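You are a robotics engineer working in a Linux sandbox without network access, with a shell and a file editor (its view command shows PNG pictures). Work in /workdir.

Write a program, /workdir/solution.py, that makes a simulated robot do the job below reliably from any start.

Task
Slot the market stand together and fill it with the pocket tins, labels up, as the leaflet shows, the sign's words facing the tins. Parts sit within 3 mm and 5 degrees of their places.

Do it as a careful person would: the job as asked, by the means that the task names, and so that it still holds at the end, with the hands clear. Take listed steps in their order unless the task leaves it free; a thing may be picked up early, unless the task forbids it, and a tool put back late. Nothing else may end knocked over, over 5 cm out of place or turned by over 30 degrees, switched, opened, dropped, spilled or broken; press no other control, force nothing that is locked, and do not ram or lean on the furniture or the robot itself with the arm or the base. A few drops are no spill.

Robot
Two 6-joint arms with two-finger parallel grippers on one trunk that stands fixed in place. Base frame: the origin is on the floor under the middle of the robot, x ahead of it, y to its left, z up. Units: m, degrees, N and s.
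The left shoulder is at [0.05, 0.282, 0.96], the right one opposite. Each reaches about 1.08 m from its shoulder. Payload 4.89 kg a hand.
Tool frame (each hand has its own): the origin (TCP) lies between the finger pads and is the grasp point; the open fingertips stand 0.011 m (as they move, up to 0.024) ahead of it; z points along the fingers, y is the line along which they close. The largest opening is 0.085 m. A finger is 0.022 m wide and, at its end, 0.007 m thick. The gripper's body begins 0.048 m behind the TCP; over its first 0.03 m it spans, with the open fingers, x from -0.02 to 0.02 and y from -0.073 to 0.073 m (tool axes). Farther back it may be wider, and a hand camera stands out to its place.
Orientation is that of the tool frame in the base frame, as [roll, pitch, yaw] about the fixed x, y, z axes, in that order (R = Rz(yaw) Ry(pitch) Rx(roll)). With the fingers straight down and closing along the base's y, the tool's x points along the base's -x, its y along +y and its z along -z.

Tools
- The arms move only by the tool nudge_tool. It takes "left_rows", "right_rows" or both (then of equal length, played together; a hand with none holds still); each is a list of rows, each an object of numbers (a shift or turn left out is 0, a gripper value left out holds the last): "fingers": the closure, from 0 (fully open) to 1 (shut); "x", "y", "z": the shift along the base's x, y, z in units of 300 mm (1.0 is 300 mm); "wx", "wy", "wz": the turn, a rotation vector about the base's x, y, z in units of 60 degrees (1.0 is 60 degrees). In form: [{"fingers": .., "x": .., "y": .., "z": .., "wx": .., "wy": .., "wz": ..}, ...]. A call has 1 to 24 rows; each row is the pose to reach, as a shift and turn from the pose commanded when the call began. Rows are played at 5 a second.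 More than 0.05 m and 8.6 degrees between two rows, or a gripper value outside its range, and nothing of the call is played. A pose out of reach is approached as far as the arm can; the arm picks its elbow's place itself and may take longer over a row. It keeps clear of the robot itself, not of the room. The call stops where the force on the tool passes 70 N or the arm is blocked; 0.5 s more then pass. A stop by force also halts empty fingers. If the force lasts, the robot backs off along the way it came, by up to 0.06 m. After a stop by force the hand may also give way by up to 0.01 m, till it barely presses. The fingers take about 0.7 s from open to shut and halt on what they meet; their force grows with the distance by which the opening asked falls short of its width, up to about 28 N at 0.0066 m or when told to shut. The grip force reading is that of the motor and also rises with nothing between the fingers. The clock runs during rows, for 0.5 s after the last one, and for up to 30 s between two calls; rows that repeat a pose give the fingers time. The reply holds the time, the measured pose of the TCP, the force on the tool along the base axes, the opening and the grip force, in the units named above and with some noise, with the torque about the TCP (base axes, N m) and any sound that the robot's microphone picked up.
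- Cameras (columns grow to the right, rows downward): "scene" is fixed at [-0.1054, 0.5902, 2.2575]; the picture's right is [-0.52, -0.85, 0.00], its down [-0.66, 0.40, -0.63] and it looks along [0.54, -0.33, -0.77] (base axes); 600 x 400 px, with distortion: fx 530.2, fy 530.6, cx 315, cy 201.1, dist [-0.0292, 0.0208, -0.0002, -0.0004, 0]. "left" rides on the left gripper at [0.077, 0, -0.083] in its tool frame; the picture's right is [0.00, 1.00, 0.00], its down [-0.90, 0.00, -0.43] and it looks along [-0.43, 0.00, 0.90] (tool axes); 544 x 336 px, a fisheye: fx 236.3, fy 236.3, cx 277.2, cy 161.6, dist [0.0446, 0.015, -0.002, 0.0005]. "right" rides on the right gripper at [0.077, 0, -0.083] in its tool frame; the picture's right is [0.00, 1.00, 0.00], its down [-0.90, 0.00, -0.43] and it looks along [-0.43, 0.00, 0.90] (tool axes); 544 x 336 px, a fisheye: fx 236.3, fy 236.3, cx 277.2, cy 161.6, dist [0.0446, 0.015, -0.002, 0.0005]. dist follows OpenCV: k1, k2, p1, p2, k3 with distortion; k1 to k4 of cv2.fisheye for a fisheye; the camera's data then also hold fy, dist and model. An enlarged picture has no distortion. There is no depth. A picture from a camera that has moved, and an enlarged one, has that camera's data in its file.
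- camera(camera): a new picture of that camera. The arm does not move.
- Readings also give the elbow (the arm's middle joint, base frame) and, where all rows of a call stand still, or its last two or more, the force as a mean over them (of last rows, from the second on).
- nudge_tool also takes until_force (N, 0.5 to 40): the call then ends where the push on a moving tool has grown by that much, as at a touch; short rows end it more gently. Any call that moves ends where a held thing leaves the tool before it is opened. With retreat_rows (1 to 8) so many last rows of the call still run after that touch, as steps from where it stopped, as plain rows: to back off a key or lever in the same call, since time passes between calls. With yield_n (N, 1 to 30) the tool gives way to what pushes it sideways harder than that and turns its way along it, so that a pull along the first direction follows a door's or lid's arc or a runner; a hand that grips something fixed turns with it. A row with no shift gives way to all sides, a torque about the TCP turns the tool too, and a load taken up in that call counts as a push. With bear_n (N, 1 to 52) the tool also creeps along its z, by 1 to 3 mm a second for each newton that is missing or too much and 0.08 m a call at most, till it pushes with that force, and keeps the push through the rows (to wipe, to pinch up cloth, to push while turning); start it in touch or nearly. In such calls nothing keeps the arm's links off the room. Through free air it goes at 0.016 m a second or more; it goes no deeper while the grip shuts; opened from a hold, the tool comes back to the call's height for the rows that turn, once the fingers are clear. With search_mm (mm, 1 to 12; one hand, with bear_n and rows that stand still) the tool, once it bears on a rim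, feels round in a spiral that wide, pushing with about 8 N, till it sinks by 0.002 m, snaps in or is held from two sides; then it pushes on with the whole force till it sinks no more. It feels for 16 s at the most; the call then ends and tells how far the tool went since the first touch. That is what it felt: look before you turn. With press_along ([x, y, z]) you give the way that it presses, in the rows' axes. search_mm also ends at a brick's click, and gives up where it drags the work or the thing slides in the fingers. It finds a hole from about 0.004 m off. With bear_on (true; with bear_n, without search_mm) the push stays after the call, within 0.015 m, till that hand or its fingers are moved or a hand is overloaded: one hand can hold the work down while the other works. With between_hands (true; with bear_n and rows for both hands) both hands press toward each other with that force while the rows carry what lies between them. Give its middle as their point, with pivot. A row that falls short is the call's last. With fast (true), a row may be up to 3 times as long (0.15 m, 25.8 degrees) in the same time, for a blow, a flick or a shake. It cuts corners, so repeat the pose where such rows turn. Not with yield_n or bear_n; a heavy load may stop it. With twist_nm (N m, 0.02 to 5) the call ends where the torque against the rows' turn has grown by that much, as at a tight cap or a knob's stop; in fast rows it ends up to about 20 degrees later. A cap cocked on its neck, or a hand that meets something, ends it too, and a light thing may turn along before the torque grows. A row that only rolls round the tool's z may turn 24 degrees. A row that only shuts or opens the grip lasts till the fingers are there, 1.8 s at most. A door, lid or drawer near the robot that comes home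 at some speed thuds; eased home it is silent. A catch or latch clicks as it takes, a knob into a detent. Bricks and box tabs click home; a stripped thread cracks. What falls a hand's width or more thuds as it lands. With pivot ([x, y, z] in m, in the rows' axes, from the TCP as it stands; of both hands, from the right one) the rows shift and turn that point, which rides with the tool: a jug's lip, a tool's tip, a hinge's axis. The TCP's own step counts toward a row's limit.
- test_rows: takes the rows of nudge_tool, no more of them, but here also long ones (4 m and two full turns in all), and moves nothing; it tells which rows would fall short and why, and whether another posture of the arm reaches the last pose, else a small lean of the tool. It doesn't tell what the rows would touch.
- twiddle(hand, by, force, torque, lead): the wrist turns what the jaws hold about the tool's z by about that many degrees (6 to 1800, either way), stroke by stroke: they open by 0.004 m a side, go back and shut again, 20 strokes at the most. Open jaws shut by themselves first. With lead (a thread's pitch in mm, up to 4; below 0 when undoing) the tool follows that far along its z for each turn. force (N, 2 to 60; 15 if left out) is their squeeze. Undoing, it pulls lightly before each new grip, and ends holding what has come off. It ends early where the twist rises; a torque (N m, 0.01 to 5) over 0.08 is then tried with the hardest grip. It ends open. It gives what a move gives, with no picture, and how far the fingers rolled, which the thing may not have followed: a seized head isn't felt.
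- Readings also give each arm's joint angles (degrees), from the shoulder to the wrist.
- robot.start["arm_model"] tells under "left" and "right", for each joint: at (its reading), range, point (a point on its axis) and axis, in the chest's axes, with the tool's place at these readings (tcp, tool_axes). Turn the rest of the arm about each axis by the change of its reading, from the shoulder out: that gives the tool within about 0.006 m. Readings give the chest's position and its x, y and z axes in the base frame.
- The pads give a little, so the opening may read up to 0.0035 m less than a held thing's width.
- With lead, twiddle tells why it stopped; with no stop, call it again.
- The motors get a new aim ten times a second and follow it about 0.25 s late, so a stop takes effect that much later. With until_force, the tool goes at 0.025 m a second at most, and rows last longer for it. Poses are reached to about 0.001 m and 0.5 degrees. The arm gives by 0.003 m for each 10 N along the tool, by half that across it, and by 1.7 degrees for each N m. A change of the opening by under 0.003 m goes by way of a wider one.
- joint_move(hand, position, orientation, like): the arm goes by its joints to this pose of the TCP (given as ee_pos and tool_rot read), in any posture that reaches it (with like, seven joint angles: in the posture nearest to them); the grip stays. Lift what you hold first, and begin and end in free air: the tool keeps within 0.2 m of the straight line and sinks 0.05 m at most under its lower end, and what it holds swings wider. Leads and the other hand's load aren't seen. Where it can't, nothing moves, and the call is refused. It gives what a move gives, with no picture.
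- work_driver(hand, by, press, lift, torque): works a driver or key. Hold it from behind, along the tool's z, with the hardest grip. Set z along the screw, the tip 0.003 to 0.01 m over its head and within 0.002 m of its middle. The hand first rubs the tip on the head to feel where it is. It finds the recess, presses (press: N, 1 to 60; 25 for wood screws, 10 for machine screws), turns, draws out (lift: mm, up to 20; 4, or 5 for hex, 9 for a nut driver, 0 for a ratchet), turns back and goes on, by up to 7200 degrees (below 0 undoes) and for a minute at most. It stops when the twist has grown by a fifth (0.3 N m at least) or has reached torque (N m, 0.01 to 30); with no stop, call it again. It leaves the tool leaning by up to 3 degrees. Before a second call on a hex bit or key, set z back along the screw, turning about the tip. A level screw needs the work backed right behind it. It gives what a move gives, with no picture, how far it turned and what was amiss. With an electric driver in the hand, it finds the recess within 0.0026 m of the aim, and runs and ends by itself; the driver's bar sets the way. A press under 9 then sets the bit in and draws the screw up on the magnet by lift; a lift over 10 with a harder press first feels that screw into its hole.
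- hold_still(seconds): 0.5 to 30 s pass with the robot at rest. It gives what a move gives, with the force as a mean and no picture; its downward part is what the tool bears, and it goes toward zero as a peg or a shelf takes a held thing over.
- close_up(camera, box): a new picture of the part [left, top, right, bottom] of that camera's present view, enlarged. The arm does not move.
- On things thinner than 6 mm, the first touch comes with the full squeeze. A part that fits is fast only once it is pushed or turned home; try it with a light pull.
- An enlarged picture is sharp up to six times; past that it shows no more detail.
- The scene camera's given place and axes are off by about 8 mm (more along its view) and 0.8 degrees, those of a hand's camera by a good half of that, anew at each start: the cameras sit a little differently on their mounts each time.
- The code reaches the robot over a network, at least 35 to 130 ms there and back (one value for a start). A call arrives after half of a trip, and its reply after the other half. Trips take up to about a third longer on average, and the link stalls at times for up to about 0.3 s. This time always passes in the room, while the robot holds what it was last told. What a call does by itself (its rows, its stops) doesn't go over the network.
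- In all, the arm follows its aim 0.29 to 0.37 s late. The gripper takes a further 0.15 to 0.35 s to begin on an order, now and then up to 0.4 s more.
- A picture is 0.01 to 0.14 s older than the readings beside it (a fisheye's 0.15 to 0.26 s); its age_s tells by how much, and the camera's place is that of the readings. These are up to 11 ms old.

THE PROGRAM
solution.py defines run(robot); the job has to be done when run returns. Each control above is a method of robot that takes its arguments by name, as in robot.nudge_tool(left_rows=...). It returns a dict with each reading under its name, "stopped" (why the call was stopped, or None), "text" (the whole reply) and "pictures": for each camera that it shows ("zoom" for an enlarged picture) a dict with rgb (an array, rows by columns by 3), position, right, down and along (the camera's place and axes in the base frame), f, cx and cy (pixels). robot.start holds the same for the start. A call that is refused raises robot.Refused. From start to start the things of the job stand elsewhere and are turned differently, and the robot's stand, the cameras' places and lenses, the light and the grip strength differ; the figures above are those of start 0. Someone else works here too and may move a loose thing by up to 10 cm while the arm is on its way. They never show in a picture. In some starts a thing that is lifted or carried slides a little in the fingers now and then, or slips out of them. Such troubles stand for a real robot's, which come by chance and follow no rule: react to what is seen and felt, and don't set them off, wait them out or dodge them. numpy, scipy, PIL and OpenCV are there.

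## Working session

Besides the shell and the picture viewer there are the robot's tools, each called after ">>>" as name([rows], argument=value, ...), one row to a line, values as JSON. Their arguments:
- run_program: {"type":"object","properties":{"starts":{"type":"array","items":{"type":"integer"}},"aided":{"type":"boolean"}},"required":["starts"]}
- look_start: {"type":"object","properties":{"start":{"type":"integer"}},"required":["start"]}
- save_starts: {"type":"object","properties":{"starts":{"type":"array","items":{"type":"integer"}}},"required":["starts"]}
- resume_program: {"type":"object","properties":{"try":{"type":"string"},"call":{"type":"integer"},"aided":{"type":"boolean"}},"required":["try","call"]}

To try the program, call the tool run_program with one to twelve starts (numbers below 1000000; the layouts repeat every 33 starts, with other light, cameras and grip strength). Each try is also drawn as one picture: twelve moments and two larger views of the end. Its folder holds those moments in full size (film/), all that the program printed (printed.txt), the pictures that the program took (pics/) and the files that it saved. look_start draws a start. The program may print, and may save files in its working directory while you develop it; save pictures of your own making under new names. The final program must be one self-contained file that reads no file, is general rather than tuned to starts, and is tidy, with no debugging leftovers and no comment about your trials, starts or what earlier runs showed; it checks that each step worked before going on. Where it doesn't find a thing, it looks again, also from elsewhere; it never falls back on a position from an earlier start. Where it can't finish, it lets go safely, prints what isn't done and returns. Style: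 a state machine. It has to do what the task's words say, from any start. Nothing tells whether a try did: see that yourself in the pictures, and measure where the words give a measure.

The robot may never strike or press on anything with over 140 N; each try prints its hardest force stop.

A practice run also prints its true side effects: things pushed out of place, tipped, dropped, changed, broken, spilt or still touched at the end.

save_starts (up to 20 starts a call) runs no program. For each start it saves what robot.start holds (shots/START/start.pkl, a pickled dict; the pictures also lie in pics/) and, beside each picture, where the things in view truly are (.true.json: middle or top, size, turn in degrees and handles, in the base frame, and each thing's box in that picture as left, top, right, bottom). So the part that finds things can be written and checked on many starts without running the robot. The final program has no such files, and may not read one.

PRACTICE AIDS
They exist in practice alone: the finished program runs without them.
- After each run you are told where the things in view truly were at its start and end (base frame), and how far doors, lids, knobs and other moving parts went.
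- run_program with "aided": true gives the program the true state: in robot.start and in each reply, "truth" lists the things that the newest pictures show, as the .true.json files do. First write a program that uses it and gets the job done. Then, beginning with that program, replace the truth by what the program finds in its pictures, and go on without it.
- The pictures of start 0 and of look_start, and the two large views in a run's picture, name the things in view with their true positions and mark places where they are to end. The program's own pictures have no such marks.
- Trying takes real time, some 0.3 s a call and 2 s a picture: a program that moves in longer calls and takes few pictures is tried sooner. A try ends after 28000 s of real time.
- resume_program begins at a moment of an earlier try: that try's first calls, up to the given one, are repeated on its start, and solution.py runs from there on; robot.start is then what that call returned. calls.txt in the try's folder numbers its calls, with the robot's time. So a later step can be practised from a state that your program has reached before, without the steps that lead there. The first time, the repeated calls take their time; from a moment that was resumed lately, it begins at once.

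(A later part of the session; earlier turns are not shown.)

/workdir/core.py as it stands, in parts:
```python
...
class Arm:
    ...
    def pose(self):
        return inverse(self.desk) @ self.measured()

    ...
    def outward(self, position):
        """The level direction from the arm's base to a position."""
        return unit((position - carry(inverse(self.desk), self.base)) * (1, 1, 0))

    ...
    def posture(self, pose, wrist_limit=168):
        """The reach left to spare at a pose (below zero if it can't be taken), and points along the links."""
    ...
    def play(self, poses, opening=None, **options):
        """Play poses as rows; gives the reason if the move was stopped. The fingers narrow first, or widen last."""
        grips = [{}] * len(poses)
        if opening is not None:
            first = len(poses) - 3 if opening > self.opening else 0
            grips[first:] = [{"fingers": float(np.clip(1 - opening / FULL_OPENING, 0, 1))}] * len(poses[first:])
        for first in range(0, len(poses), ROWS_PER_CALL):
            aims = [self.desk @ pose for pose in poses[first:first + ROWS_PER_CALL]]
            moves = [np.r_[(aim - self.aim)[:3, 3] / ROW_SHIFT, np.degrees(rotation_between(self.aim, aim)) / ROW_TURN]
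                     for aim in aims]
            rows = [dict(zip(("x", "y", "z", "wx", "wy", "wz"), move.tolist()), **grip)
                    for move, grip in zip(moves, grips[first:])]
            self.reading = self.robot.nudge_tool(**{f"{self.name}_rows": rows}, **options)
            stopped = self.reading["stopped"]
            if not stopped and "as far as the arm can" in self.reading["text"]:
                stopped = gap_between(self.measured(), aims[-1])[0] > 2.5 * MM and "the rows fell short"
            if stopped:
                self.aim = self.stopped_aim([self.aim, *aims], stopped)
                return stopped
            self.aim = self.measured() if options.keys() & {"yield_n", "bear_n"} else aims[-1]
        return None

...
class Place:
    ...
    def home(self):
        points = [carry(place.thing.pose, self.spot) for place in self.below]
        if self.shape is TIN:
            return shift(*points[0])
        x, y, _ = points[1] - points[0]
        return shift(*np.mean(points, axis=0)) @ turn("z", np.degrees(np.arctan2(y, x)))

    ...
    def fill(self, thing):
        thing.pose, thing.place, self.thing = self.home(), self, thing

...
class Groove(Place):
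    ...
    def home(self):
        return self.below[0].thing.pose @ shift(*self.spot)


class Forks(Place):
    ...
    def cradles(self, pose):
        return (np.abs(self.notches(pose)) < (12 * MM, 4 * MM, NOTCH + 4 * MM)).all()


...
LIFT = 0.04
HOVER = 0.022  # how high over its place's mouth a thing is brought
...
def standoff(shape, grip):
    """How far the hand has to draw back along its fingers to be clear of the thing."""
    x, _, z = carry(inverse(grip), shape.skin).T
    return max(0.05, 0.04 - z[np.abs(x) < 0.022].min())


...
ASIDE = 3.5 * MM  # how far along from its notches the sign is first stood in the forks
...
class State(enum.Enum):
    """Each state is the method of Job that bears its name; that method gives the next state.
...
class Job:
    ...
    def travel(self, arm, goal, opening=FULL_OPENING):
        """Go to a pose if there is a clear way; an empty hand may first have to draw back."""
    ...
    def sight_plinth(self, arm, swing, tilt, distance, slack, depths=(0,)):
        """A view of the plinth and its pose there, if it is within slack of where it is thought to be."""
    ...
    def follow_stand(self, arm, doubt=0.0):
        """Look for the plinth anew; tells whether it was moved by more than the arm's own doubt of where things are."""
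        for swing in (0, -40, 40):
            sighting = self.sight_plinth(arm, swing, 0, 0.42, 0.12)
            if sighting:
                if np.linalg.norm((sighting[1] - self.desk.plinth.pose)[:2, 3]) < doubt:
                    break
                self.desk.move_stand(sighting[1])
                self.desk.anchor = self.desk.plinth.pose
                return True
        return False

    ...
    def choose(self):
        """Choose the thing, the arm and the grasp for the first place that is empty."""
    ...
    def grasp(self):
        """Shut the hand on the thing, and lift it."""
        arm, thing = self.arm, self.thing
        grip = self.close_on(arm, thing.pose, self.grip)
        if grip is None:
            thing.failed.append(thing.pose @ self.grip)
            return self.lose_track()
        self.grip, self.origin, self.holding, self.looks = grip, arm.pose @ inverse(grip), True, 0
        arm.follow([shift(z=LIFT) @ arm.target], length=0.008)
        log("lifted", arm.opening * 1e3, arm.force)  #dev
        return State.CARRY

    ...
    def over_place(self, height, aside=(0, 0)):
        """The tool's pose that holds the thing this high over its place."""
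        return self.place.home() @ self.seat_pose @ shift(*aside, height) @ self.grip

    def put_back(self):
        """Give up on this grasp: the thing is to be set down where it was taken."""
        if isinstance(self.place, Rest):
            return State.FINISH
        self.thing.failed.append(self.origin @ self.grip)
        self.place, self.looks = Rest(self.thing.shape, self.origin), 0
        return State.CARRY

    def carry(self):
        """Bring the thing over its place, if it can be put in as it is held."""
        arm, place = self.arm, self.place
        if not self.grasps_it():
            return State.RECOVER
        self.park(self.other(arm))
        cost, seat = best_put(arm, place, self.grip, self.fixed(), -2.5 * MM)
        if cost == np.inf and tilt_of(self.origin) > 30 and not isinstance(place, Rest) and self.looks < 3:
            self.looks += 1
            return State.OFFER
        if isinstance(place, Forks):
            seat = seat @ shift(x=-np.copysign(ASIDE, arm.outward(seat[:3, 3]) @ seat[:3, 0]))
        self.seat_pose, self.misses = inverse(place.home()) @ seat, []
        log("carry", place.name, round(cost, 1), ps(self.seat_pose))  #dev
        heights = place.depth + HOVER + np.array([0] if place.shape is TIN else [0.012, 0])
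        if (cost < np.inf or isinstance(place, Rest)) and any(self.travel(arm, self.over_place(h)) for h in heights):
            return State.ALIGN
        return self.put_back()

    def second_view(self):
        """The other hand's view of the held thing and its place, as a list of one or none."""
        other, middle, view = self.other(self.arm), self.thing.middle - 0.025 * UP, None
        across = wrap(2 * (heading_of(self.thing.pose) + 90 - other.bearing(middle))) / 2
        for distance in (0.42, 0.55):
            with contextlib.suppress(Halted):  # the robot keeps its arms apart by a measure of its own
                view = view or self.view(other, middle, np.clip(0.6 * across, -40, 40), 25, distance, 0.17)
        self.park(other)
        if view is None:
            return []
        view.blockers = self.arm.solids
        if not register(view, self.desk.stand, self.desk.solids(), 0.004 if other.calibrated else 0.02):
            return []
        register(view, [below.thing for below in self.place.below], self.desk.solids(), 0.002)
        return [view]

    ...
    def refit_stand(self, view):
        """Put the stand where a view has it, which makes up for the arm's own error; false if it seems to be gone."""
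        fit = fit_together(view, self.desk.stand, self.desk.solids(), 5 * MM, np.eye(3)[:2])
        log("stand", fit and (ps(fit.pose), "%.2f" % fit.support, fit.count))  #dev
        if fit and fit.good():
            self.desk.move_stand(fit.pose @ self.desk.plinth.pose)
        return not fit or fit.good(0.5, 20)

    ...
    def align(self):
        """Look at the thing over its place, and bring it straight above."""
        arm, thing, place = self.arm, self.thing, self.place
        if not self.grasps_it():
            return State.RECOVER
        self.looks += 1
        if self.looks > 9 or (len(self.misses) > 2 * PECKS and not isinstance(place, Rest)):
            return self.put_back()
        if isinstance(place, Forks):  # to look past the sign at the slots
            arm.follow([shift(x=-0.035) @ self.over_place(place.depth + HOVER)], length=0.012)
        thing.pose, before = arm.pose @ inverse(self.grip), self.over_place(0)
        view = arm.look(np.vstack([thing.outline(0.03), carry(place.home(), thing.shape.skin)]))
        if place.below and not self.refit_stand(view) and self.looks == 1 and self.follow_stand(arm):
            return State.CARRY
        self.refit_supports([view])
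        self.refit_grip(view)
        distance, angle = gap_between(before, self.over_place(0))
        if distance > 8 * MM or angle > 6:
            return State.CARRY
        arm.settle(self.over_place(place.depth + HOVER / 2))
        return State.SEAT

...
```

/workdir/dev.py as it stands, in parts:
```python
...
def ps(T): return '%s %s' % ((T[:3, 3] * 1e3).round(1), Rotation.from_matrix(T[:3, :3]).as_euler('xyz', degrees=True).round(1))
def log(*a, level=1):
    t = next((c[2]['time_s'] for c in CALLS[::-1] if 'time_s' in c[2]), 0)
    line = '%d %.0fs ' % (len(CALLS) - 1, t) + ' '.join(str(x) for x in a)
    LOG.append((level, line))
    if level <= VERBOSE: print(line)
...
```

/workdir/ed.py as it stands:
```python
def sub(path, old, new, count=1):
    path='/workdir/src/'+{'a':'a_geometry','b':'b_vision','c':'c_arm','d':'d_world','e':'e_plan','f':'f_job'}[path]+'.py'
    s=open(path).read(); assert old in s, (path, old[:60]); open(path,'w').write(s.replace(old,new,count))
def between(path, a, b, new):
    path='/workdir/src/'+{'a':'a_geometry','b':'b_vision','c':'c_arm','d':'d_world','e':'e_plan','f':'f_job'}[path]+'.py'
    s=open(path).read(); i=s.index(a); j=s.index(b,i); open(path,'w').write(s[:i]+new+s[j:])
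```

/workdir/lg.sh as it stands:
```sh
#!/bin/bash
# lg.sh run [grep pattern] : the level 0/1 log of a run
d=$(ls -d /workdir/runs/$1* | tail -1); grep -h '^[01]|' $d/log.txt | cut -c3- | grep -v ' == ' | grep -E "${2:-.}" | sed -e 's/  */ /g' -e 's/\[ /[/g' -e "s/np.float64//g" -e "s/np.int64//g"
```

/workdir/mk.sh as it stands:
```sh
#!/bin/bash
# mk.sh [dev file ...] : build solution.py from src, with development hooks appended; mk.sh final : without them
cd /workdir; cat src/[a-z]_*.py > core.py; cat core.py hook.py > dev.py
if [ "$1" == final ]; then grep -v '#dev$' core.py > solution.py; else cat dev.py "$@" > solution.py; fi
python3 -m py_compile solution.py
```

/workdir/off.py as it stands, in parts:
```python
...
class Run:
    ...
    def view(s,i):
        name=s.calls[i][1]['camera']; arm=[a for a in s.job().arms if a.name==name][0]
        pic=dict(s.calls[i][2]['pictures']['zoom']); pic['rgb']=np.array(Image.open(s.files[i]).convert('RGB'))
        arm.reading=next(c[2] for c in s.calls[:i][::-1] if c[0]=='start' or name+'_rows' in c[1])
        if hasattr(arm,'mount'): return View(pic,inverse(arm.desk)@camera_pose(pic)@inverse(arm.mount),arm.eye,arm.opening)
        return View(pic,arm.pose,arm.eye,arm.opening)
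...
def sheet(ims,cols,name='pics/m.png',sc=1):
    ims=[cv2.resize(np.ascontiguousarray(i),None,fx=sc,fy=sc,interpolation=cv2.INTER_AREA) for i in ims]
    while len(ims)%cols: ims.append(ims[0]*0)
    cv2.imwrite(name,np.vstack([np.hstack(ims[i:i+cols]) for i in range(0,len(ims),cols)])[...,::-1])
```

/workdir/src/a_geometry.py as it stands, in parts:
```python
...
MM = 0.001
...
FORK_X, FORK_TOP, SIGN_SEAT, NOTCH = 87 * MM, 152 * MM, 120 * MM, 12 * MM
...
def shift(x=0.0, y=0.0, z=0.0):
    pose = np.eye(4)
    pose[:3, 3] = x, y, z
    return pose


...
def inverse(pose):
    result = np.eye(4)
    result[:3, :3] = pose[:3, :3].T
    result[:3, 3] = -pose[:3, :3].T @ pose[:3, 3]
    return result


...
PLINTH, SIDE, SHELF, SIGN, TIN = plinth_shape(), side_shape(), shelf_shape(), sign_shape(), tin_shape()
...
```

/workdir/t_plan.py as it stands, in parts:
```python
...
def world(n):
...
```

View /workdir/runs/037_start508/film.png

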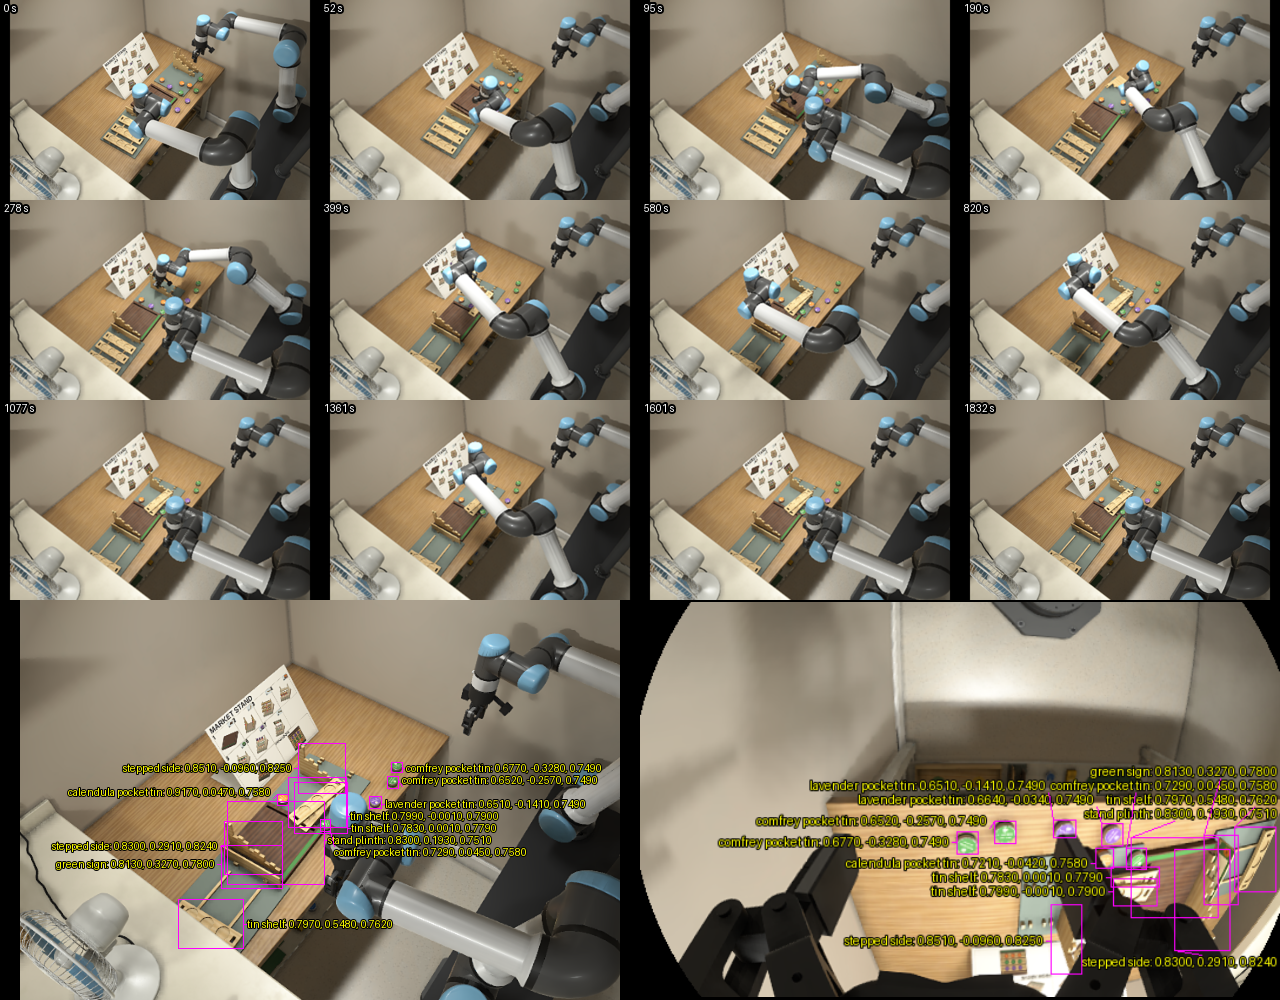

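```bash
cd /workdir && ls runs/037_start508/film; sed -n 58,100p runs/037_start508/calls.txt | cut -c1-200; cat > _t.py <<'E'
from off import *
r=Run('037_start508')
idx=[i for i in r.files if 50<=i<=100]; print(idx)
ims=[]
for i in idx:
    im=np.ascontiguousarray(r.view(i).rgb[::-1,::-1]); cv2.putText(im,'%d %s'%(i,r.calls[i][1]['camera']),(10,40),0,1.3,(255,0,0),3); ims.append(im)
sheet(ims,5,sc=0.5)
for i in range(60,95):
    c=r.calls[i]; d=c[2]
    if c[0]=='nudge_tool': print(i,[k for k in c[1]],d['time_s'],d['stopped'],np.array(d['left_force']),np.array(d['right_force']),[l for l in d['text'].split('\n') if 'heard' in l or 'sound' in l])
E
python3 _t.py
```

```text
00_0s.png
01_52s.png
02_95s.png
03_190s.png
04_278s.png
05_399s.png
06_580s.png
07_820s.png
08_1077s.png
09_1361s.png
10_1601s.png
11_1832s.png
58 140.2 s nudge_tool
59 142.8 s nudge_tool
60 144.8 s nudge_tool
61 147.2 s nudge_tool
62 150.5 s nudge_tool
63 152.5 s nudge_tool
64 154.5 s nudge_tool
65 154.6 s close_up
66 179.0 s nudge_tool
67 183.2 s nudge_tool
68 183.3 s close_up
69 189.7 s nudge_tool
70 189.8 s close_up
71 191.9 s nudge_tool
72 193.3 s nudge_tool
73 195.9 s nudge_tool
74 197.2 s nudge_tool
75 198.6 s nudge_tool
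76 201.1 s nudge_tool
77 203.3 s nudge_tool
78 203.4 s close_up
79 211.1 s nudge_tool
80 211.2 s close_up
81 215.3 s nudge_tool
82 215.4 s close_up
83 222.1 s nudge_tool
84 223.3 s nudge_tool
85 223.4 s close_up
86 226.4 s nudge_tool
87 229.0 s nudge_tool
88 231.0 s nudge_tool
89 232.8 s nudge_tool
90 234.8 s nudge_tool
91 239.8 s nudge_tool
92 241.0 s nudge_tool
93 245.6 s nudge_tool
94 245.7 s close_up
95 248.8 s nudge_tool
96 248.9 s close_up
97 251.9 s nudge_tool
98 252.0 s close_up
99 256.1 s nudge_tool
100 256.2 s close_up
[50, 52, 54, 56, 65, 68, 70, 78, 80, 82, 85, 94, 96, 98, 100]
60 ['right_rows'] 144.8 None [-0.1  0.2  0.5] [-0.2 -0.1  0.3] []
61 ['right_rows'] 147.2 None [ 0.3 -0.5  0. ] [-1.2 -0.2 -0.1] []
62 ['right_rows'] 150.5 stopped in row 13 (right hand): the held thing left the tool; the commanded pose is now the measured one [-0.4 -1.  -0.2] [-0.2  0.6  0. ] []
63 ['right_rows'] 152.5 None [ 0.3 -0.1  1.3] [ 0.7  0.1 -0.4] []
64 ['right_rows'] 154.5 None [-0.6  0.1  0.2] [1.  0.3 0.4] []
66 ['right_rows'] 179.0 None [0.  0.4 0.6] [0.6 0.4 0.2] []
67 ['left_rows'] 183.2 None [ 0.   0.5 -0.1] [ 0.5  0.3 -0.7] []
69 ['left_rows'] 189.7 None [0.4 0.8 0.1] [0.3 1.2 0.3] []
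71 ['left_rows'] 191.9 None [-0.3 -0.3  0.6] [ 0.1 -0.2 -0.2] []
72 ['left_rows'] 193.3 None [ 0.5 -0.6  0.3] [0.  0.  0.3] []
73 ['left_rows', 'until_force'] 195.9 None [-0.1  0.4 -0.4] [1.2 0.2 0.3] []
74 ['left_rows'] 197.2 None [ 0.4  0.2 -0.6] [-0.6  0.9 -0.5] []
75 ['left_rows'] 198.6 None [0.3 0.8 1.2] [-0.6  0.5  1.2] []
76 ['left_rows'] 201.1 None [-1.1 -0.3  2.9] [-0.1 -0.5  0. ] []
77 ['left_rows'] 203.3 None [-0.8  0.2 -0.9] [-0.3  0.6 -0.5] []
79 ['left_rows'] 211.1 None [-0.5  0.1 -0.1] [0.8 1.3 0.1] []
81 ['left_rows'] 215.3 None [-0.1 -0.5 -1.8] [-0.6  0.  -0.3] []
83 ['right_rows'] 222.1 None [ 0.1 -0.5 -0.9] [-0.4 -0.1 -0.5] []
84 ['right_rows'] 223.3 None [ 0.6  0.1 -0.9] [ 0.6  0.3 -0.9] []
86 ['right_rows'] 226.4 None [-0.1 -0.1 -1.7] [-0.8 -0.2  0.5] []
87 ['right_rows', 'until_force'] 229.0 None [-1.1  0.3 -1.1] [ 0.6 -0.6 -0.5] []
88 ['right_rows'] 231.0 None [-0.6  0.  -0.8] [ 0.4 -0.3 -0.9] []
89 ['left_rows'] 232.8 None [ 0. -1.  1.] [0.9 0.  0. ] []
90 ['left_rows'] 234.8 None [ 0.2  0.2 -0.3] [ 0.7 -0.6 -0.3] []
91 ['left_rows'] 239.8 None [-0.8  0.2  0. ] [-0.7 -1.   0.6] []
92 ['left_rows'] 241.0 None [ 0.9 -0.4  0. ] [-0.6  0.3 -0.3] []
93 ['right_rows'] 245.6 None [ 1.1 -1.  -0.2] [ 0.5 -0.1  0.1] []
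```

View /workdir/pics/m.png

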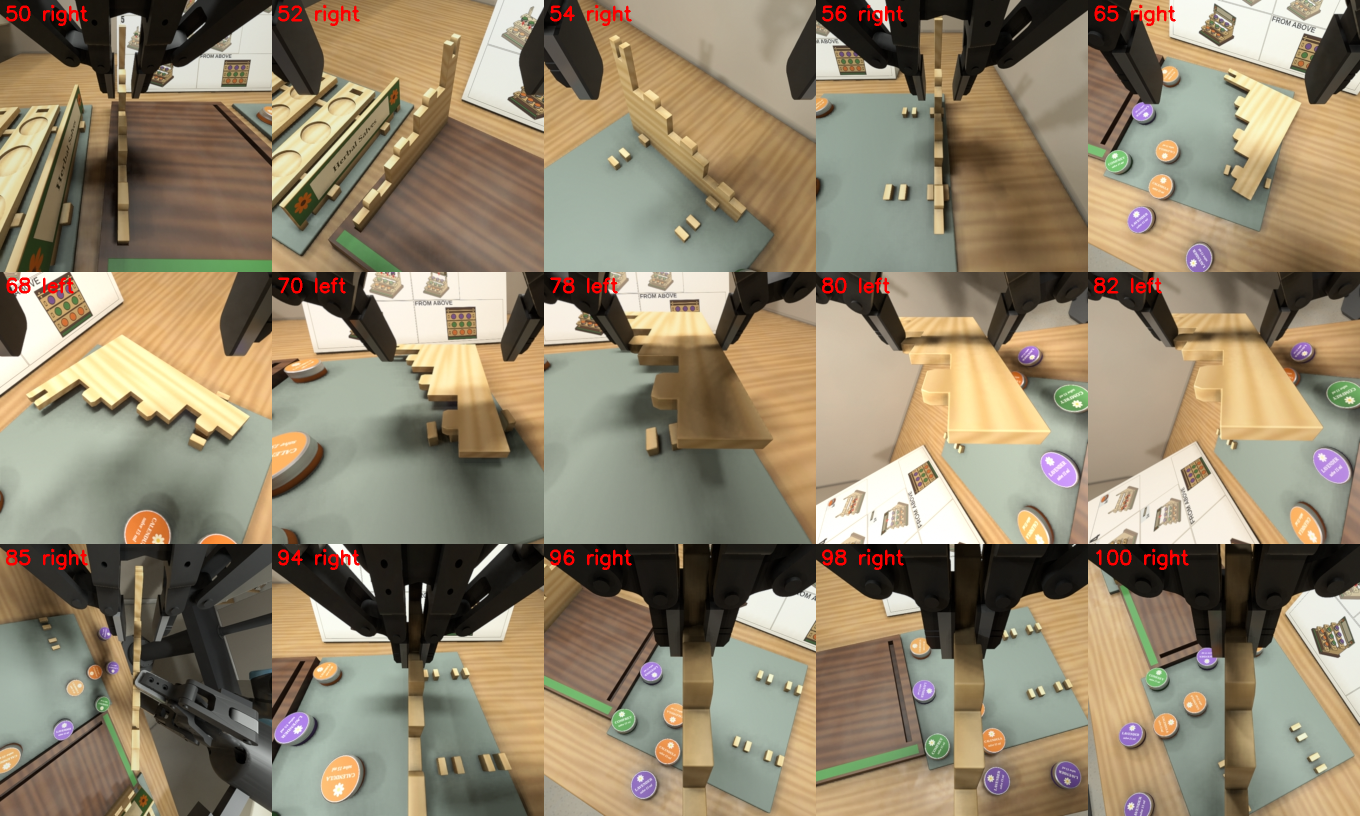

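```bash
cd /workdir && cat > _t.py <<'E'
from off import *
r=Run('037_start508')
for i in (60,61,62):
    c=r.calls[i]; print(i,len(c[1]['right_rows']),c[2]['text'][:900].replace('\n',' | '))
print([(round(x['x']*300),round(x['y']*300),round(x['z']*300)) for x in r.calls[62][1]['right_rows']])
E
python3 _t.py; for d in runs/0[1-3]*; do [ -f $d/log.txt ] && awk -v d=$(basename $d) '/ carry /{c=$0} /^1.*== /{s=$0} /HALTED.*left the tool/{split(c,a," "); print d, a[4],a[5], "|", s, "|", substr($0,1,60)}' $d/log.txt; done | grep -v " tin" | cut -c1-170
```

```text
60 3 time_s: 144.8 | left_ee_pos: [0.4379, 0.343, 1.0982] | left_tool_rot: [179.9, 0.1, 180.0] | left_force: [-0.1, 0.2, 0.5] | left_mean force: [0.03, -0.1, -0.11] | left_ft_torque: [0.03, -0.02, 0.03] | left_grip_width: 0.0853 | left_grip_force: 0.1 | left_joint angles: [-8.8, -17.8, 0.0, 111.4, 93.7, 90.1, -8.8] | left_elbow: [-0.0648, 0.3936, 1.3635] | right_ee_pos: [0.8635, -0.4208, 0.8063] | right_tool_rot: [179.7, 14.9, -179.6] | right_force: [-0.2, -0.1, 0.3] | right_mean force: [-0.15, 0.19, 0.09] | right_ft_torque: [0.01, -0.01, -0.03] | right_grip_width: 0.0094 | right_grip_force: 33.7 | right_joint angles: [-10.6, 47.9, 0.0, 78.1, 140.5, 87.0, -10.6] | right_elbow: [0.3748, -0.4671, 1.2434] | right joints allow a turn about the tool's z of: [180.0, -160.0] | chest position: [0.0, -0.0002, 0.9601] | chest axes: [[1.0, 0.0, 0.0], [0.0, 1.0, 0.0], [0.0, 0.0, 1.0]]
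61 8 time_s: 147.2 | left_ee_pos: [0.438, 0.3429, 1.0982] | left_tool_rot: [179.9, 0.0, 180.0] | left_force: [0.3, -0.5, 0.0] | left_mean force: [0.26, -0.1, 0.0] | left_ft_torque: [-0.03, -0.02, -0.02] | left_grip_width: 0.0853 | left_grip_force: 0.0 | left_joint angles: [-8.8, -17.8, 0.0, 111.4, 93.7, 90.1, -8.8] | left_elbow: [-0.0648, 0.3936, 1.3635] | right_ee_pos: [0.8635, -0.42, 0.8454] | right_tool_rot: [179.8, 14.9, -179.6] | right_force: [-1.2, -0.2, -0.1] | right_mean force: [-0.47, -0.45, -1.06] | right_ft_torque: [-0.05, 0.04, -0.05] | right_grip_width: 0.0094 | right_grip_force: 33.6 | right_joint angles: [-10.5, 44.8, 0.0, 77.1, 136.5, 87.1, -10.5] | right_elbow: [0.3576, -0.4667, 1.2605] | right joints allow a turn about the tool's z of: [180.0, -160.0] | chest position: [0.0, -0.0002, 0.9601] | chest axes: [[1.0, 0.0, 0.0], [0.0, 1.0, 0.0], [0.0, 0.0, 1.0]]
62 13 time_s: 150.5 | left_ee_pos: [0.4378, 0.3431, 1.0983] | left_tool_rot: [179.9, 0.1, 180.0] | left_force: [-0.4, -1.0, -0.2] | left_mean force: [0.17, -0.42, 0.05] | left_ft_torque: [0.01, -0.01, 0.01] | left_grip_width: 0.0853 | left_grip_force: 0.1 | left_joint angles: [-8.8, -17.8, 0.0, 111.4, 93.7, 90.1, -8.8] | left_elbow: [-0.0648, 0.3936, 1.3635] | right_ee_pos: [0.8716, -0.0997, 0.8526] | right_tool_rot: [-179.6, 14.7, -179.5] | right_force: [-0.2, 0.6, 0.0] | right_mean force: [0.77, 1.76, 0.31] | right_ft_torque: [0.06, 0.03, 0.0] | right_grip_width: 0.0002 | right_grip_force: 25.7 | right_joint angles: [13.8, 54.2, 0.0, 57.8, 126.1, 93.8, 12.9] | right_elbow: [0.3907, -0.3345, 1.2083] | right joints allow a turn about the tool's z of: [160.0, -180.0] | chest position: [0.0, -0.0002, 0.9601] | chest axes: [[1.0, 0.0001, 0.0], [-0.0001, 1.0, 0.0], [0.0, 0.0, 1.0]] | stopped in row 13 (right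 hand): the held thing left the t
[(1, 30, 1), (2, 59, 2), (2, 89, 2), (3, 118, 3), (4, 148, 4), (5, 177, 5), (6, 207, 6), (6, 236, 6), (7, 266, 7), (8, 295, 8), (9, 325, 9), (9, 325, 9), (9, 325, 9)]
016_start34 left side | 1|38 89s == CARRY | 1|39 94s HALTED stopped in row 21 (right hand): the held thi
021_start121 lowest shelf | 1|97 207s == GRASP | 1|101 216s HALTED stopped in row 7 (left hand): the held thi
023_start116 lowest shelf | 1|162 354s == GRASP | 1|166 362s HALTED stopped in row 7 (right hand): the held th
024_start146 middle shelf | 1|103 222s == GRASP | 1|107 230s HALTED stopped in row 7 (right hand): the held th
026_start146 lowest shelf | 1|86 198s == GRASP | 1|91 208s HALTED stopped in row 7 (right hand): the held thi
030_start200 right side | 1|58 132s == CARRY | 1|60 137s HALTED the held thing left the tool
030_start200 top shelf | 1|123 267s == CARRY | 1|125 273s HALTED the held thing left the tool
030_start200 top shelf | 1|155 350s == CARRY | 1|159 362s HALTED the held thing left the tool
030_start201 right side | 1|60 144s == CARRY | 1|62 149s HALTED the held thing left the tool
030_start201 top shelf | 1|132 301s == CARRY | 1|134 308s HALTED the held thing left the tool
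030_start201 top shelf | 1|165 368s == CARRY | 1|169 379s HALTED the held thing left the tool
030_start201 sign 4.1 | 1|243 566s == CARRY | 1|245 571s HALTED the held thing left the tool
030_start202 right side | 1|58 140s == CARRY | 1|60 144s HALTED the held thing left the tool
030_start202 lowest shelf | 1|103 252s == CARRY | 1|106 261s HALTED the held thing left the tool
030_start202 top shelf | 1|238 543s == CARRY | 1|242 554s HALTED the held thing left the tool
030_start202 sign 2.9 | 1|322 756s == CARRY | 1|324 763s HALTED the held thing left the tool
030_start204 left side | 1|38 85s == CARRY | 1|41 96s HALTED the held thing left the tool
030_start204 lowest shelf | 1|89 194s == CARRY | 1|92 202s HALTED the held thing left the tool
030_start204 top shelf | 1|161 344s == CARRY | 1|165 354s HALTED the held thing left the tool
030_start204 sign 4.6 | 1|243 552s == CARRY | 1|245 559s HALTED the held thing left the tool
031_start309 middle shelf | 1|123 256s == GRASP | 1|130 269s HALTED stopped in row 7 (right hand): the held th
031_start309 top shelf | 1|143 302s == CARRY | 1|144 304s HALTED stopped in row 8 (right hand): the held th
032_start302 middle shelf | 1|106 258s == CARRY | 1|110 266s HALTED the held thing left the tool
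032_start306 middle shelf | 1|120 267s == CARRY | 1|124 274s HALTED the held thing left the tool
032_start309 middle shelf | 1|122 271s == CARRY | 1|126 278s HALTED the held thing left the tool
032_start310 middle shelf | 1|117 279s == CARRY | 1|121 287s HALTED the held thing left the tool
033_start314 right side | 1|66 168s == GRASP | 1|71 179s HALTED stopped in row 7 (right hand): the held thi
033_start316 middle shelf | 1|101 247s == CARRY | 1|102 250s HALTED stopped in row 8 (left hand): the held thi
033_start316 top shelf | 1|136 317s == CARRY | 1|137 322s HALTED stopped in row 21 (left hand): the held th
033_start319 left side | 1|37 93s == CARRY | 1|38 95s HALTED stopped in row 8 (right hand): the held thin
033_start319 middle shelf | 1|133 308s == CARRY | 1|134 312s HALTED stopped in row 15 (left hand): the held th
037_start502 left side | 1|41 101s == CARRY | 1|42 103s HALTED stopped in row 8 (right hand): the held thi
037_start508 right side | 1|61 147s == CARRY | 1|62 150s HALTED stopped in row 13 (right hand): the held th
037_start508 lowest shelf | 1|184 442s == SEAT | 1|189 452s HALTED stopped in row 4 (left hand): the held thi
037_start510 lowest shelf | 1|91 211s == CARRY | 1|92 213s HALTED stopped in row 9 (left hand): the held thin
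```

```bash
cd /workdir && for d in runs/0[23]*; do [ -f $d/log.txt ] && awk -v d=$(basename $d) '/== CHOOSE/{s=1} s&&/ plinth /{print d, p; print d, $0} / stand /{p=$0}' $d/log.txt; done | grep -v 037_start508 | cut -c1-150 | head -30; echo; ./lg.sh 037_start502 | sed -n 28,48p | cut -c1-150; ./lg.sh 033_start319 | grep -A6 "carry left side" | head -12 | cut -c1-150;  python3 sm.py 037 | cut -c1-220
```

```text
031_start306 
031_start306 1|68 158s right plinth ('[-0.1  0.4  0. ] [-0.1  0.2 -0.1]', np.float64(0.81), np.int64(157))

32 79s found shelf [-6.1 248. -5.5] [-0.1 -0.1 0.1] 0.89 237
32 79s found shelf [-6.3 404.3 -5.5] [0. -0.1 0. ] 0.92 210
32 79s left side cost 7.3 ('right', '[-4.1 -369.3 -12.4] [0.3 -0.1 0.1]', '[25. 0. 58.] [180. 15. 180.]')
35 86s inspect ('[-3.5 -370. -13.3] [-0.1 -0.2 0.1]', (0.84), (331))
37 91s approach [-2.5 -370.8 -14.6] [-0.1 -0.5 0.3] [77. 86.] 554 [25. 0. 58.] [180. 15. 180.]
39 97s grasp None [-0.5 -1. -0.2] [0. -0.1 0.1] [-0. -0.2 0.6]
40 99s closed 9.2 26.7 [-0.8 0.1 0. ]
41 101s lifted 9.2 [0.3 -1. -1.2]
41 101s carry left side 0.6 [0. 0. 0.] [0. 0. 0.]
42 103s HALTED stopped in row 8 (right hand): the held thing left the tool; the commanded pose is now the measured one
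45 107s found fallen side [-4.8 -365.3 -12.9] [5.7 -0.1 0.1] 0.84 216
45 107s left side cost -89.5 ('right', '[-4.8 -365.3 -12.9] [5.7 -0.1 0.1]', '[25. 0. 82.] [180. 45. 180.]')
47 129s inspect ('[-5.2 -365.1 -12.9] [5.8 -0.2 0.4]', (0.85), (332))
49 134s approach [-4.7 -365.6 -14.1] [5.9 -0.1 0.5] [79. 86.] 541 [25. 0. 82.] [180. 45. 180.]
52 140s grasp None [0.9 -0.2 -0. ] [-0.1 -0. -0. ] [0. 0.4 0.2]
53 142s closed 9.2 26.4 [-0.8 0.8 -0.1]
54 144s lifted 8.7 [0.7 -0. -0.9]
54 144s carry left side 0.3 [0. 0. 0.] [0. 0. 0.]
56 149s stand ('[0.4 -1.5 0.1] [-0.1 0. 0. ]', '0.98', (63))
59 155s register ('[-0.3 1.7 -0.7] [-0. -0. 0.]', '0.96', (191))
59 155s register ('[0. 0. 0.] [0. -0. 0.]', '0.96', (193))
37 93s carry left side 0.3 [0. 0. 0.] [0. 0. 0.]
38 95s HALTED stopped in row 8 (right hand): the held thing left the tool; the commanded pose is now the measured one
41 99s found fallen side [6.8 -365.7 8.8] [-87.4 2.2 -6.4] 0.82 295
41 99s left side cost -63.0 ('right', '[6.8 -365.7 8.8] [-87.4 2.2 -6.4]', '[-13. -10.7 38.5] [90. 0. 180.]')
43 131s inspect ('[8. -366.4 7.8] [-86.9 2.1 -6.2]', (0.9), (247))
45 137s approach [7.8 -366. 7.4] [-87. 1.7 -6.4] [89. 91.] 426 [-13. -10.7 38.5] [90. 0. 180.]
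48 142s grasp None [-0.9 -0.4 1.5] [0.3 0.1 -0.1] [-0.4 -0.1 0.5]
--
64 176s carry left side 0.2 [0. 0. 0.] [0. 0. 0.]
66 178s stand ('[1.5 -2.8 0.2] [-0.1 0. -0. ]', '0.96', (77))
66 178s support [0.1 -0.1 0. ] [-0. -0. -0.1] [90.] 77
69 185s register ('[-0.7 4.1 0.4] [0. -0. 0.]', '0.99', (171))
037_start364 pecks 121121111111111 {'CHOOSE': 17} 325 675s cpu 90 s
037_start500 pecks 111111111111111 {'CHOOSE': 17} 305 623s cpu 89 s
037_start501 pecks 111111111111111 {'CHOOSE': 17} 318 684s cpu 102 s
037_start502 pecks 00151111111111111 {'SEARCH': 2, 'RECOVER': 1, 'CHOOSE': 19, 'ALIGN': 18} 368 824s cpu 135 s
     42 103s HALTED stopped in row 8 (right hand): the held thing left the tool; the commanded pose is now the measured one
     59 155s in hand [ 1. -1.4 -17.1] [-0.2 0.1 0.3] [88. 83.] 426 pad right -1.4
     74 196s inspect ('[ -3.2 -419. -13.4] [ 1.7 0.3 -2.1]', (0.29), (111))
     113 273s in hand [ 2.3 -0.1 -1.6] [-0.1 -3.8 -0. ] [94. 88.] 392 pad right -1.0
     134 320s in hand [-0.2 0.1 -5.7] [-0. 0.1 -0.2] [99.] 138 pad left 0.1
037_start503 pecks 111111111111111 {} 300 668s cpu 108 s
037_start504 pecks 1111111111111011 {'SEARCH': 1, 'RECOVER': 1, 'CHOOSE': 18} 321 702s cpu 103 s
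     68 153s in hand [-0.5 -0.3 -2.8] [-0.2 -0.7 -0.1] [88. 85.] 387 pad right 0.4
     123 270s in hand [-0. 0.2 -3.9] [ 0.1 -1.8 -0.3] [93.] 154 pad left 1.3
     140 306s in hand [ 1.6 0.3 -0.9] [-0.1 -3.9 0. ] [66.] 33 pad left 1.7
     157 342s in hand [-1.1 -0.1 -4.2] [ 0. 1.7 -0. ] [71.] 40 pad right 0.2
     261 558s SOUND ['heard: thud']
     261 558s HALTED stopped in row 15 (right hand): the held thing left the tool; the commanded pose is now the measured one
037_start505 pecks 1311111101111111 {'SEARCH': 4, 'RECOVER': 2, 'CHOOSE': 21} 347 801s cpu 167 s
     192 411s HALTED stopped in row 8 (right hand): the held thing left the tool; the commanded pose is now the measured one
     301 645s HALTED stopped in row 8 (left hand): the held thing left the tool; the commanded pose is now the measured one
     330 727s sign cost inf False
037_start506 pecks 111111111111111 {'CHOOSE': 17} 307 646s cpu 91 s
     122 257s in hand [ 0.4 0.1 -3.9] [ 0.1 -2.5 -0.4] [91.] 149 pad left 1.1
     231 471s in hand [ 0.1 -0.1 -5.2] [ 0. -0.8 0. ] [95.] 53 pad right -0.1
037_start507 pecks 111211111111111 {'SEARCH': 1, 'CHOOSE': 18, 'ALIGN': 16} 350 765s cpu 103 s
037_start508 pecks 10116 {'SEARCH': 10, 'RECOVER': 2, 'CHOOSE': 14, 'ALIGN': 6, 'REVIEW': 0} 483 1832s cpu 986 s
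     62 150s HALTED stopped in row 13 (right hand): the held thing left the tool; the commanded pose is now the measured one
     146 361s inspect ('[-25.7 316.8 -4.3] [ 0. -0.2 6.6]', (0.25), (65))
     175 428s in hand [ 0.3 -0.1 0.8] [-0. -4.1 -0.4] [93.] 147 pad left 0.4
     182 439s in hand [ 0.2 -0. 1.1] [-0. -3.3 -0.1] [93.] 142 pad left 0.3
     189 452s HALTED stopped in row 4 (left hand): the held thing left the tool; the commanded pose is now the measured one
     228 672s inspect ('[-18.9 239.2 -3.3] [-0.1 -0.7 4.2]', (0.19), (50))
     266 851s inspect ('[-62.1 -1.5 10.9] [ 0.1 -5.8 -89.1]', (0.21), (50))
     302 1008s lowest shelf cost inf False
     338 1166s lowest shelf cost inf False
     374 1332s lowest shelf cost inf False
     410 1503s lowest shelf cost inf False
     446 1665s lowest shelf cost inf False
037_start509 pecks 311211111111111 {'SEARCH': 1, 'CHOOSE': 18} 323 725s cpu 92 s
037_start510 pecks 011011111111011111 {'SEARCH': 3, 'RECOVER': 2, 'CHOOSE': 20, 'ALIGN': 16} 376 785s cpu 121 s
     46 111s in hand [ -0.3 -1.6 -13.3] [-0.2 0.1 0.2] [89. 81.] 372 pad right -1.6
     92 213s HALTED stopped in row 9 (left hand): the held thing left the tool; the commanded pose is now the measured one
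     148 321s in hand [ 0. 0.3 -4. ] [-0. 1.1 0.2] [88.] 105 pad right -1.3
     263 544s HALTED stopped in row 11 (right hand): the held thing left the tool; the commanded pose is now the measured one
     310 632s in hand [ 0.5 -0.2 -3.8] [-0. -0.6 -0. ] [100.] 52 pad right -1.2
     351 728s in hand [-4.5 -0. -6.5] [ 0.1 4.3 -0.1] [90. 88.] 271 pad left -0.3
```

```bash
cd /workdir && cat > _e.py <<'E'
from ed import *
sub('f','''        log("lifted", arm.opening * 1e3, arm.force)  #dev
''','''        if thing.shape in (SIDE, SIGN):  # so high that, should it slip, it drops clear and is not dragged along
            self.travel(arm, shift(z=standoff(thing.shape, grip) - LIFT) @ arm.target)
        log("lifted", arm.opening * 1e3, arm.force)  #dev
''')
between('f','''        if isinstance(place, Forks):
            seat = seat @ shift(x=-np.copysign(ASIDE''','''    def second_view''','''        if cost == np.inf and not isinstance(place, Rest):
            return self.put_back()
        if isinstance(place, Forks):
            seat = seat @ shift(x=-np.copysign(ASIDE, arm.outward(seat[:3, 3]) @ seat[:3, 0]))
        self.seat_pose, self.misses = inverse(place.home()) @ seat, []
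        log("carry", place.name, round(cost, 1), ps(self.seat_pose))  #dev
        if place.shape is SIDE and not self.looks:  # it stays high all the way, and then comes straight down
            self.travel(arm, self.over_place(place.depth + standoff(SIDE, self.grip)))
        heights = place.depth + HOVER + np.array([0] if place.shape is TIN else [0.012, 0])
        return State.ALIGN if any(self.travel(arm, self.over_place(h)) for h in heights) else self.put_back()

''')
sub('f','''        if place.below and not self.refit_stand(view) and self.looks == 1 and self.follow_stand(arm):
            return State.CARRY
''','''        if place.below and not self.refit_stand(view) and self.looks == 1:
            return State.CARRY if self.follow_stand(arm) else self.put_back()
''')
sub('f','''        for swing in (0, -40, 40):
            sighting = self.sight_plinth(arm, swing, 0, 0.42, 0.12)
''','''        for slack, swing in itertools.product((0.12, 0.3), (0, -40, 40)):
            sighting = self.sight_plinth(arm, swing, 0, 0.42, slack)
''')
E
python3 _e.py && ./mk.sh && ./lg.sh 037_start505 | tail -42 | cut -c1-160; cat > _t.py <<'E'
from t_plan import *
for n in (0,5,8,10,12,14,15,17,24,27,28,30,32):
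    f,job=world(n); D=job.desk; out=[]
    for place in D.places[:2]:
        job.choose(); arm,thing,grip=job.arm,job.thing,job.grip; tool=thing.pose@grip; h=standoff(SIDE,grip)
        put=shift(z=place.depth+h)@place.home()@grip
        out.append('%s h %.0f spare %.0f %.0f'%(arm.name,h*1e3,1e3*arm.posture(shift(z=h)@tool)[0],1e3*arm.posture(put)[0]))
        place.fill(thing)
    print(n,out)
E
python3 _t.py
```

```text
292 614s sign cost 38.9 ('left', '[-4.1 172.9 -12.6] [0. 0.1 4.3]', '[-100. 0. 58.] [-180. 60. -180.]')
295 627s inspect ('[-5.4 172.8 -13. ] [-0. 0.1 4.1]', (0.9), (176))
295 627s sign face 1.0 0.00 2553
297 635s approach [-5.2 172.8 -13.5] [0.2 -0.2 4.3] [90. 90.] 270 [-100. 0. 58.] [-180. 60. -180.]
299 640s grasp None [0.3 -0.6 -0.3] [-0.1 -0.2 0.1] [0. -0.9 -0.6]
300 642s closed 6.1000000000000005 34.0 [-0.5 0.8 -0.9]
301 645s HALTED stopped in row 8 (left hand): the held thing left the tool; the commanded pose is now the measured one
304 651s found sign [-10.8 171.7 -13.1] [-0.2 0. 4.3] 0.93 131
304 651s sign cost -60.2 ('left', '[-10.8 171.7 -13.1] [-0.2 0. 4.3]', '[-80. 0. 52.] [180. 60. 180.]')
306 661s inspect ('[-11. 172.2 -13.2] [0. 0.2 4.4]', (0.9), (175))
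306 661s sign face 1.0 0.00 2553
308 671s approach [-10.9 172.4 -13.1] [0.2 -0.1 4.6] [89. 94.] 275 [-80. 0. 52.] [180. 60. 180.]
310 676s grasp None [-0. -0.1 0.2] [-0.1 0. 0. ] [-0.5 -0.1 0.3]
311 678s closed 6.1000000000000005 33.8 [-0.7 -0.4 -0.5]
312 680s lifted 6.1000000000000005 [0.1 -0.8 -0.8]
312 680s carry sign 24.6 [-3.5 4.7 0.4] [10. 0. 0.]
316 689s stand ('[1.6 -0.8 -0.9] [0. -0.1 -0. ]', '0.83', (742))
316 689s support [-0.7 1. -0. ] [-0.2 0. 0. ] [80.] 96
316 689s support [-0.1 0.1 -0. ] [-0. 0. 0.] [85.] 102
319 696s register ('[0.8 0.4 -0.5] [0. -0.1 -0.2]', '0.86', (1002))
319 696s register ('[1.1 -0.4 -1.6] [-0. 0. 0.]', '0.79', (224))
319 696s in hand [-0.3 -0.1 1.2] [-0.1 0.1 -0.2] [70. 88.] 241 pad left 0.5
321 707s peck [0.1 -0.3 23.8] [-0.2 0.1 0. ] [0.9 -0.6 0.3]
325 714s register ('[0.3 -0.3 -1. ] [-0. 0. -0.2]', '0.81', (857))
325 714s register ('[0.9 -0.5 -1.3] [-0. 0. 0.]', '0.77', (228))
325 714s in hand [-0. -0.1 -0.3] [-0.1 0. -0.1] [70. 89.] 234 pad left 0.4
325 714s ends [23.6 24.1] True
330 727s support [-0.3 0. -0. ] [0.1 0. -0.1] [74. 88.] 191
330 727s support [-0.2 0.8 -0. ] [-0.1 -0. -0.1] [64. 76.] 164
330 727s sign face -1.0 0.33 2535
330 727s verify [-2. 1.7 9.7] [-0.2 0.8 0.8] [88. 69.] 276
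330 727s sign cost inf False
333 737s found fallen sign [94.3 3.5 117.3] [-0.3 0.1 -89.8] 0.95 193
333 737s slide left -0.4 [-3.5 -0.1 11.4 -3.5 0.7 11.1] [-132.5 -9.3 58.1] [148.4 17.2 169.7]
338 784s pushed None [-124.3 -9.2 50.2] [0.2 -0.3 0.7]
342 790s support [0.4 0.8 -0. ] [-0.1 -0. -0.1] [79. 90.] 193
342 790s support [0.6 0.7 -0. ] [-0.1 -0. -0. ] [73.] 110
342 790s sign face -1.0 0.31 2477
342 790s verify [1.4 0.3 -0.3] [0. 0.1 0.2] [77. 94.] 287
346 795s register ('[1. 0.2 -0. ] [0. 0.1 -0.1]', '0.84', (1445))
346 795s register ('[0.5 0.2 -0.1] [0.2 0.2 -0.1]', '0.87', (1414))
347 801s cpu 167 s
0 ['right h 76 spare 211 33', 'right h 77 spare 173 96']
5 ['left h 77 spare 56 374', 'left h 76 spare 33 289']
8 ['right h 75 spare 180 34', 'right h 77 spare 121 67']
10 ['right h 75 spare 180 34', 'right h 77 spare 121 67']
12 ['right h 75 spare 176 34', 'right h 77 spare 117 67']
14 ['right h 77 spare 441 290', 'right h 77 spare 430 394']
15 ['right h 75 spare 180 34', 'right h 77 spare 121 67']
17 ['right h 77 spare 449 256', 'right h 77 spare 444 372']
24 ['right h 81 spare 206 29', 'right h 77 spare 123 50']
27 ['right h 81 spare 206 29', 'right h 77 spare 123 49']
28 ['right h 81 spare 231 29', 'right h 77 spare 138 50']
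30 ['right h 77 spare 449 256', 'right h 77 spare 444 371']
32 ['right h 75 spare 169 34', 'right h 77 spare 109 67']
```

```bash
cd /workdir && cat > _e.py <<'E'
from ed import *
sub('d','(12 * MM, 4 * MM, NOTCH + 4 * MM)','(12 * MM, 7 * MM, NOTCH + 4 * MM)')
E
python3 _e.py && ./mk.sh
```

```text
(no output)
```

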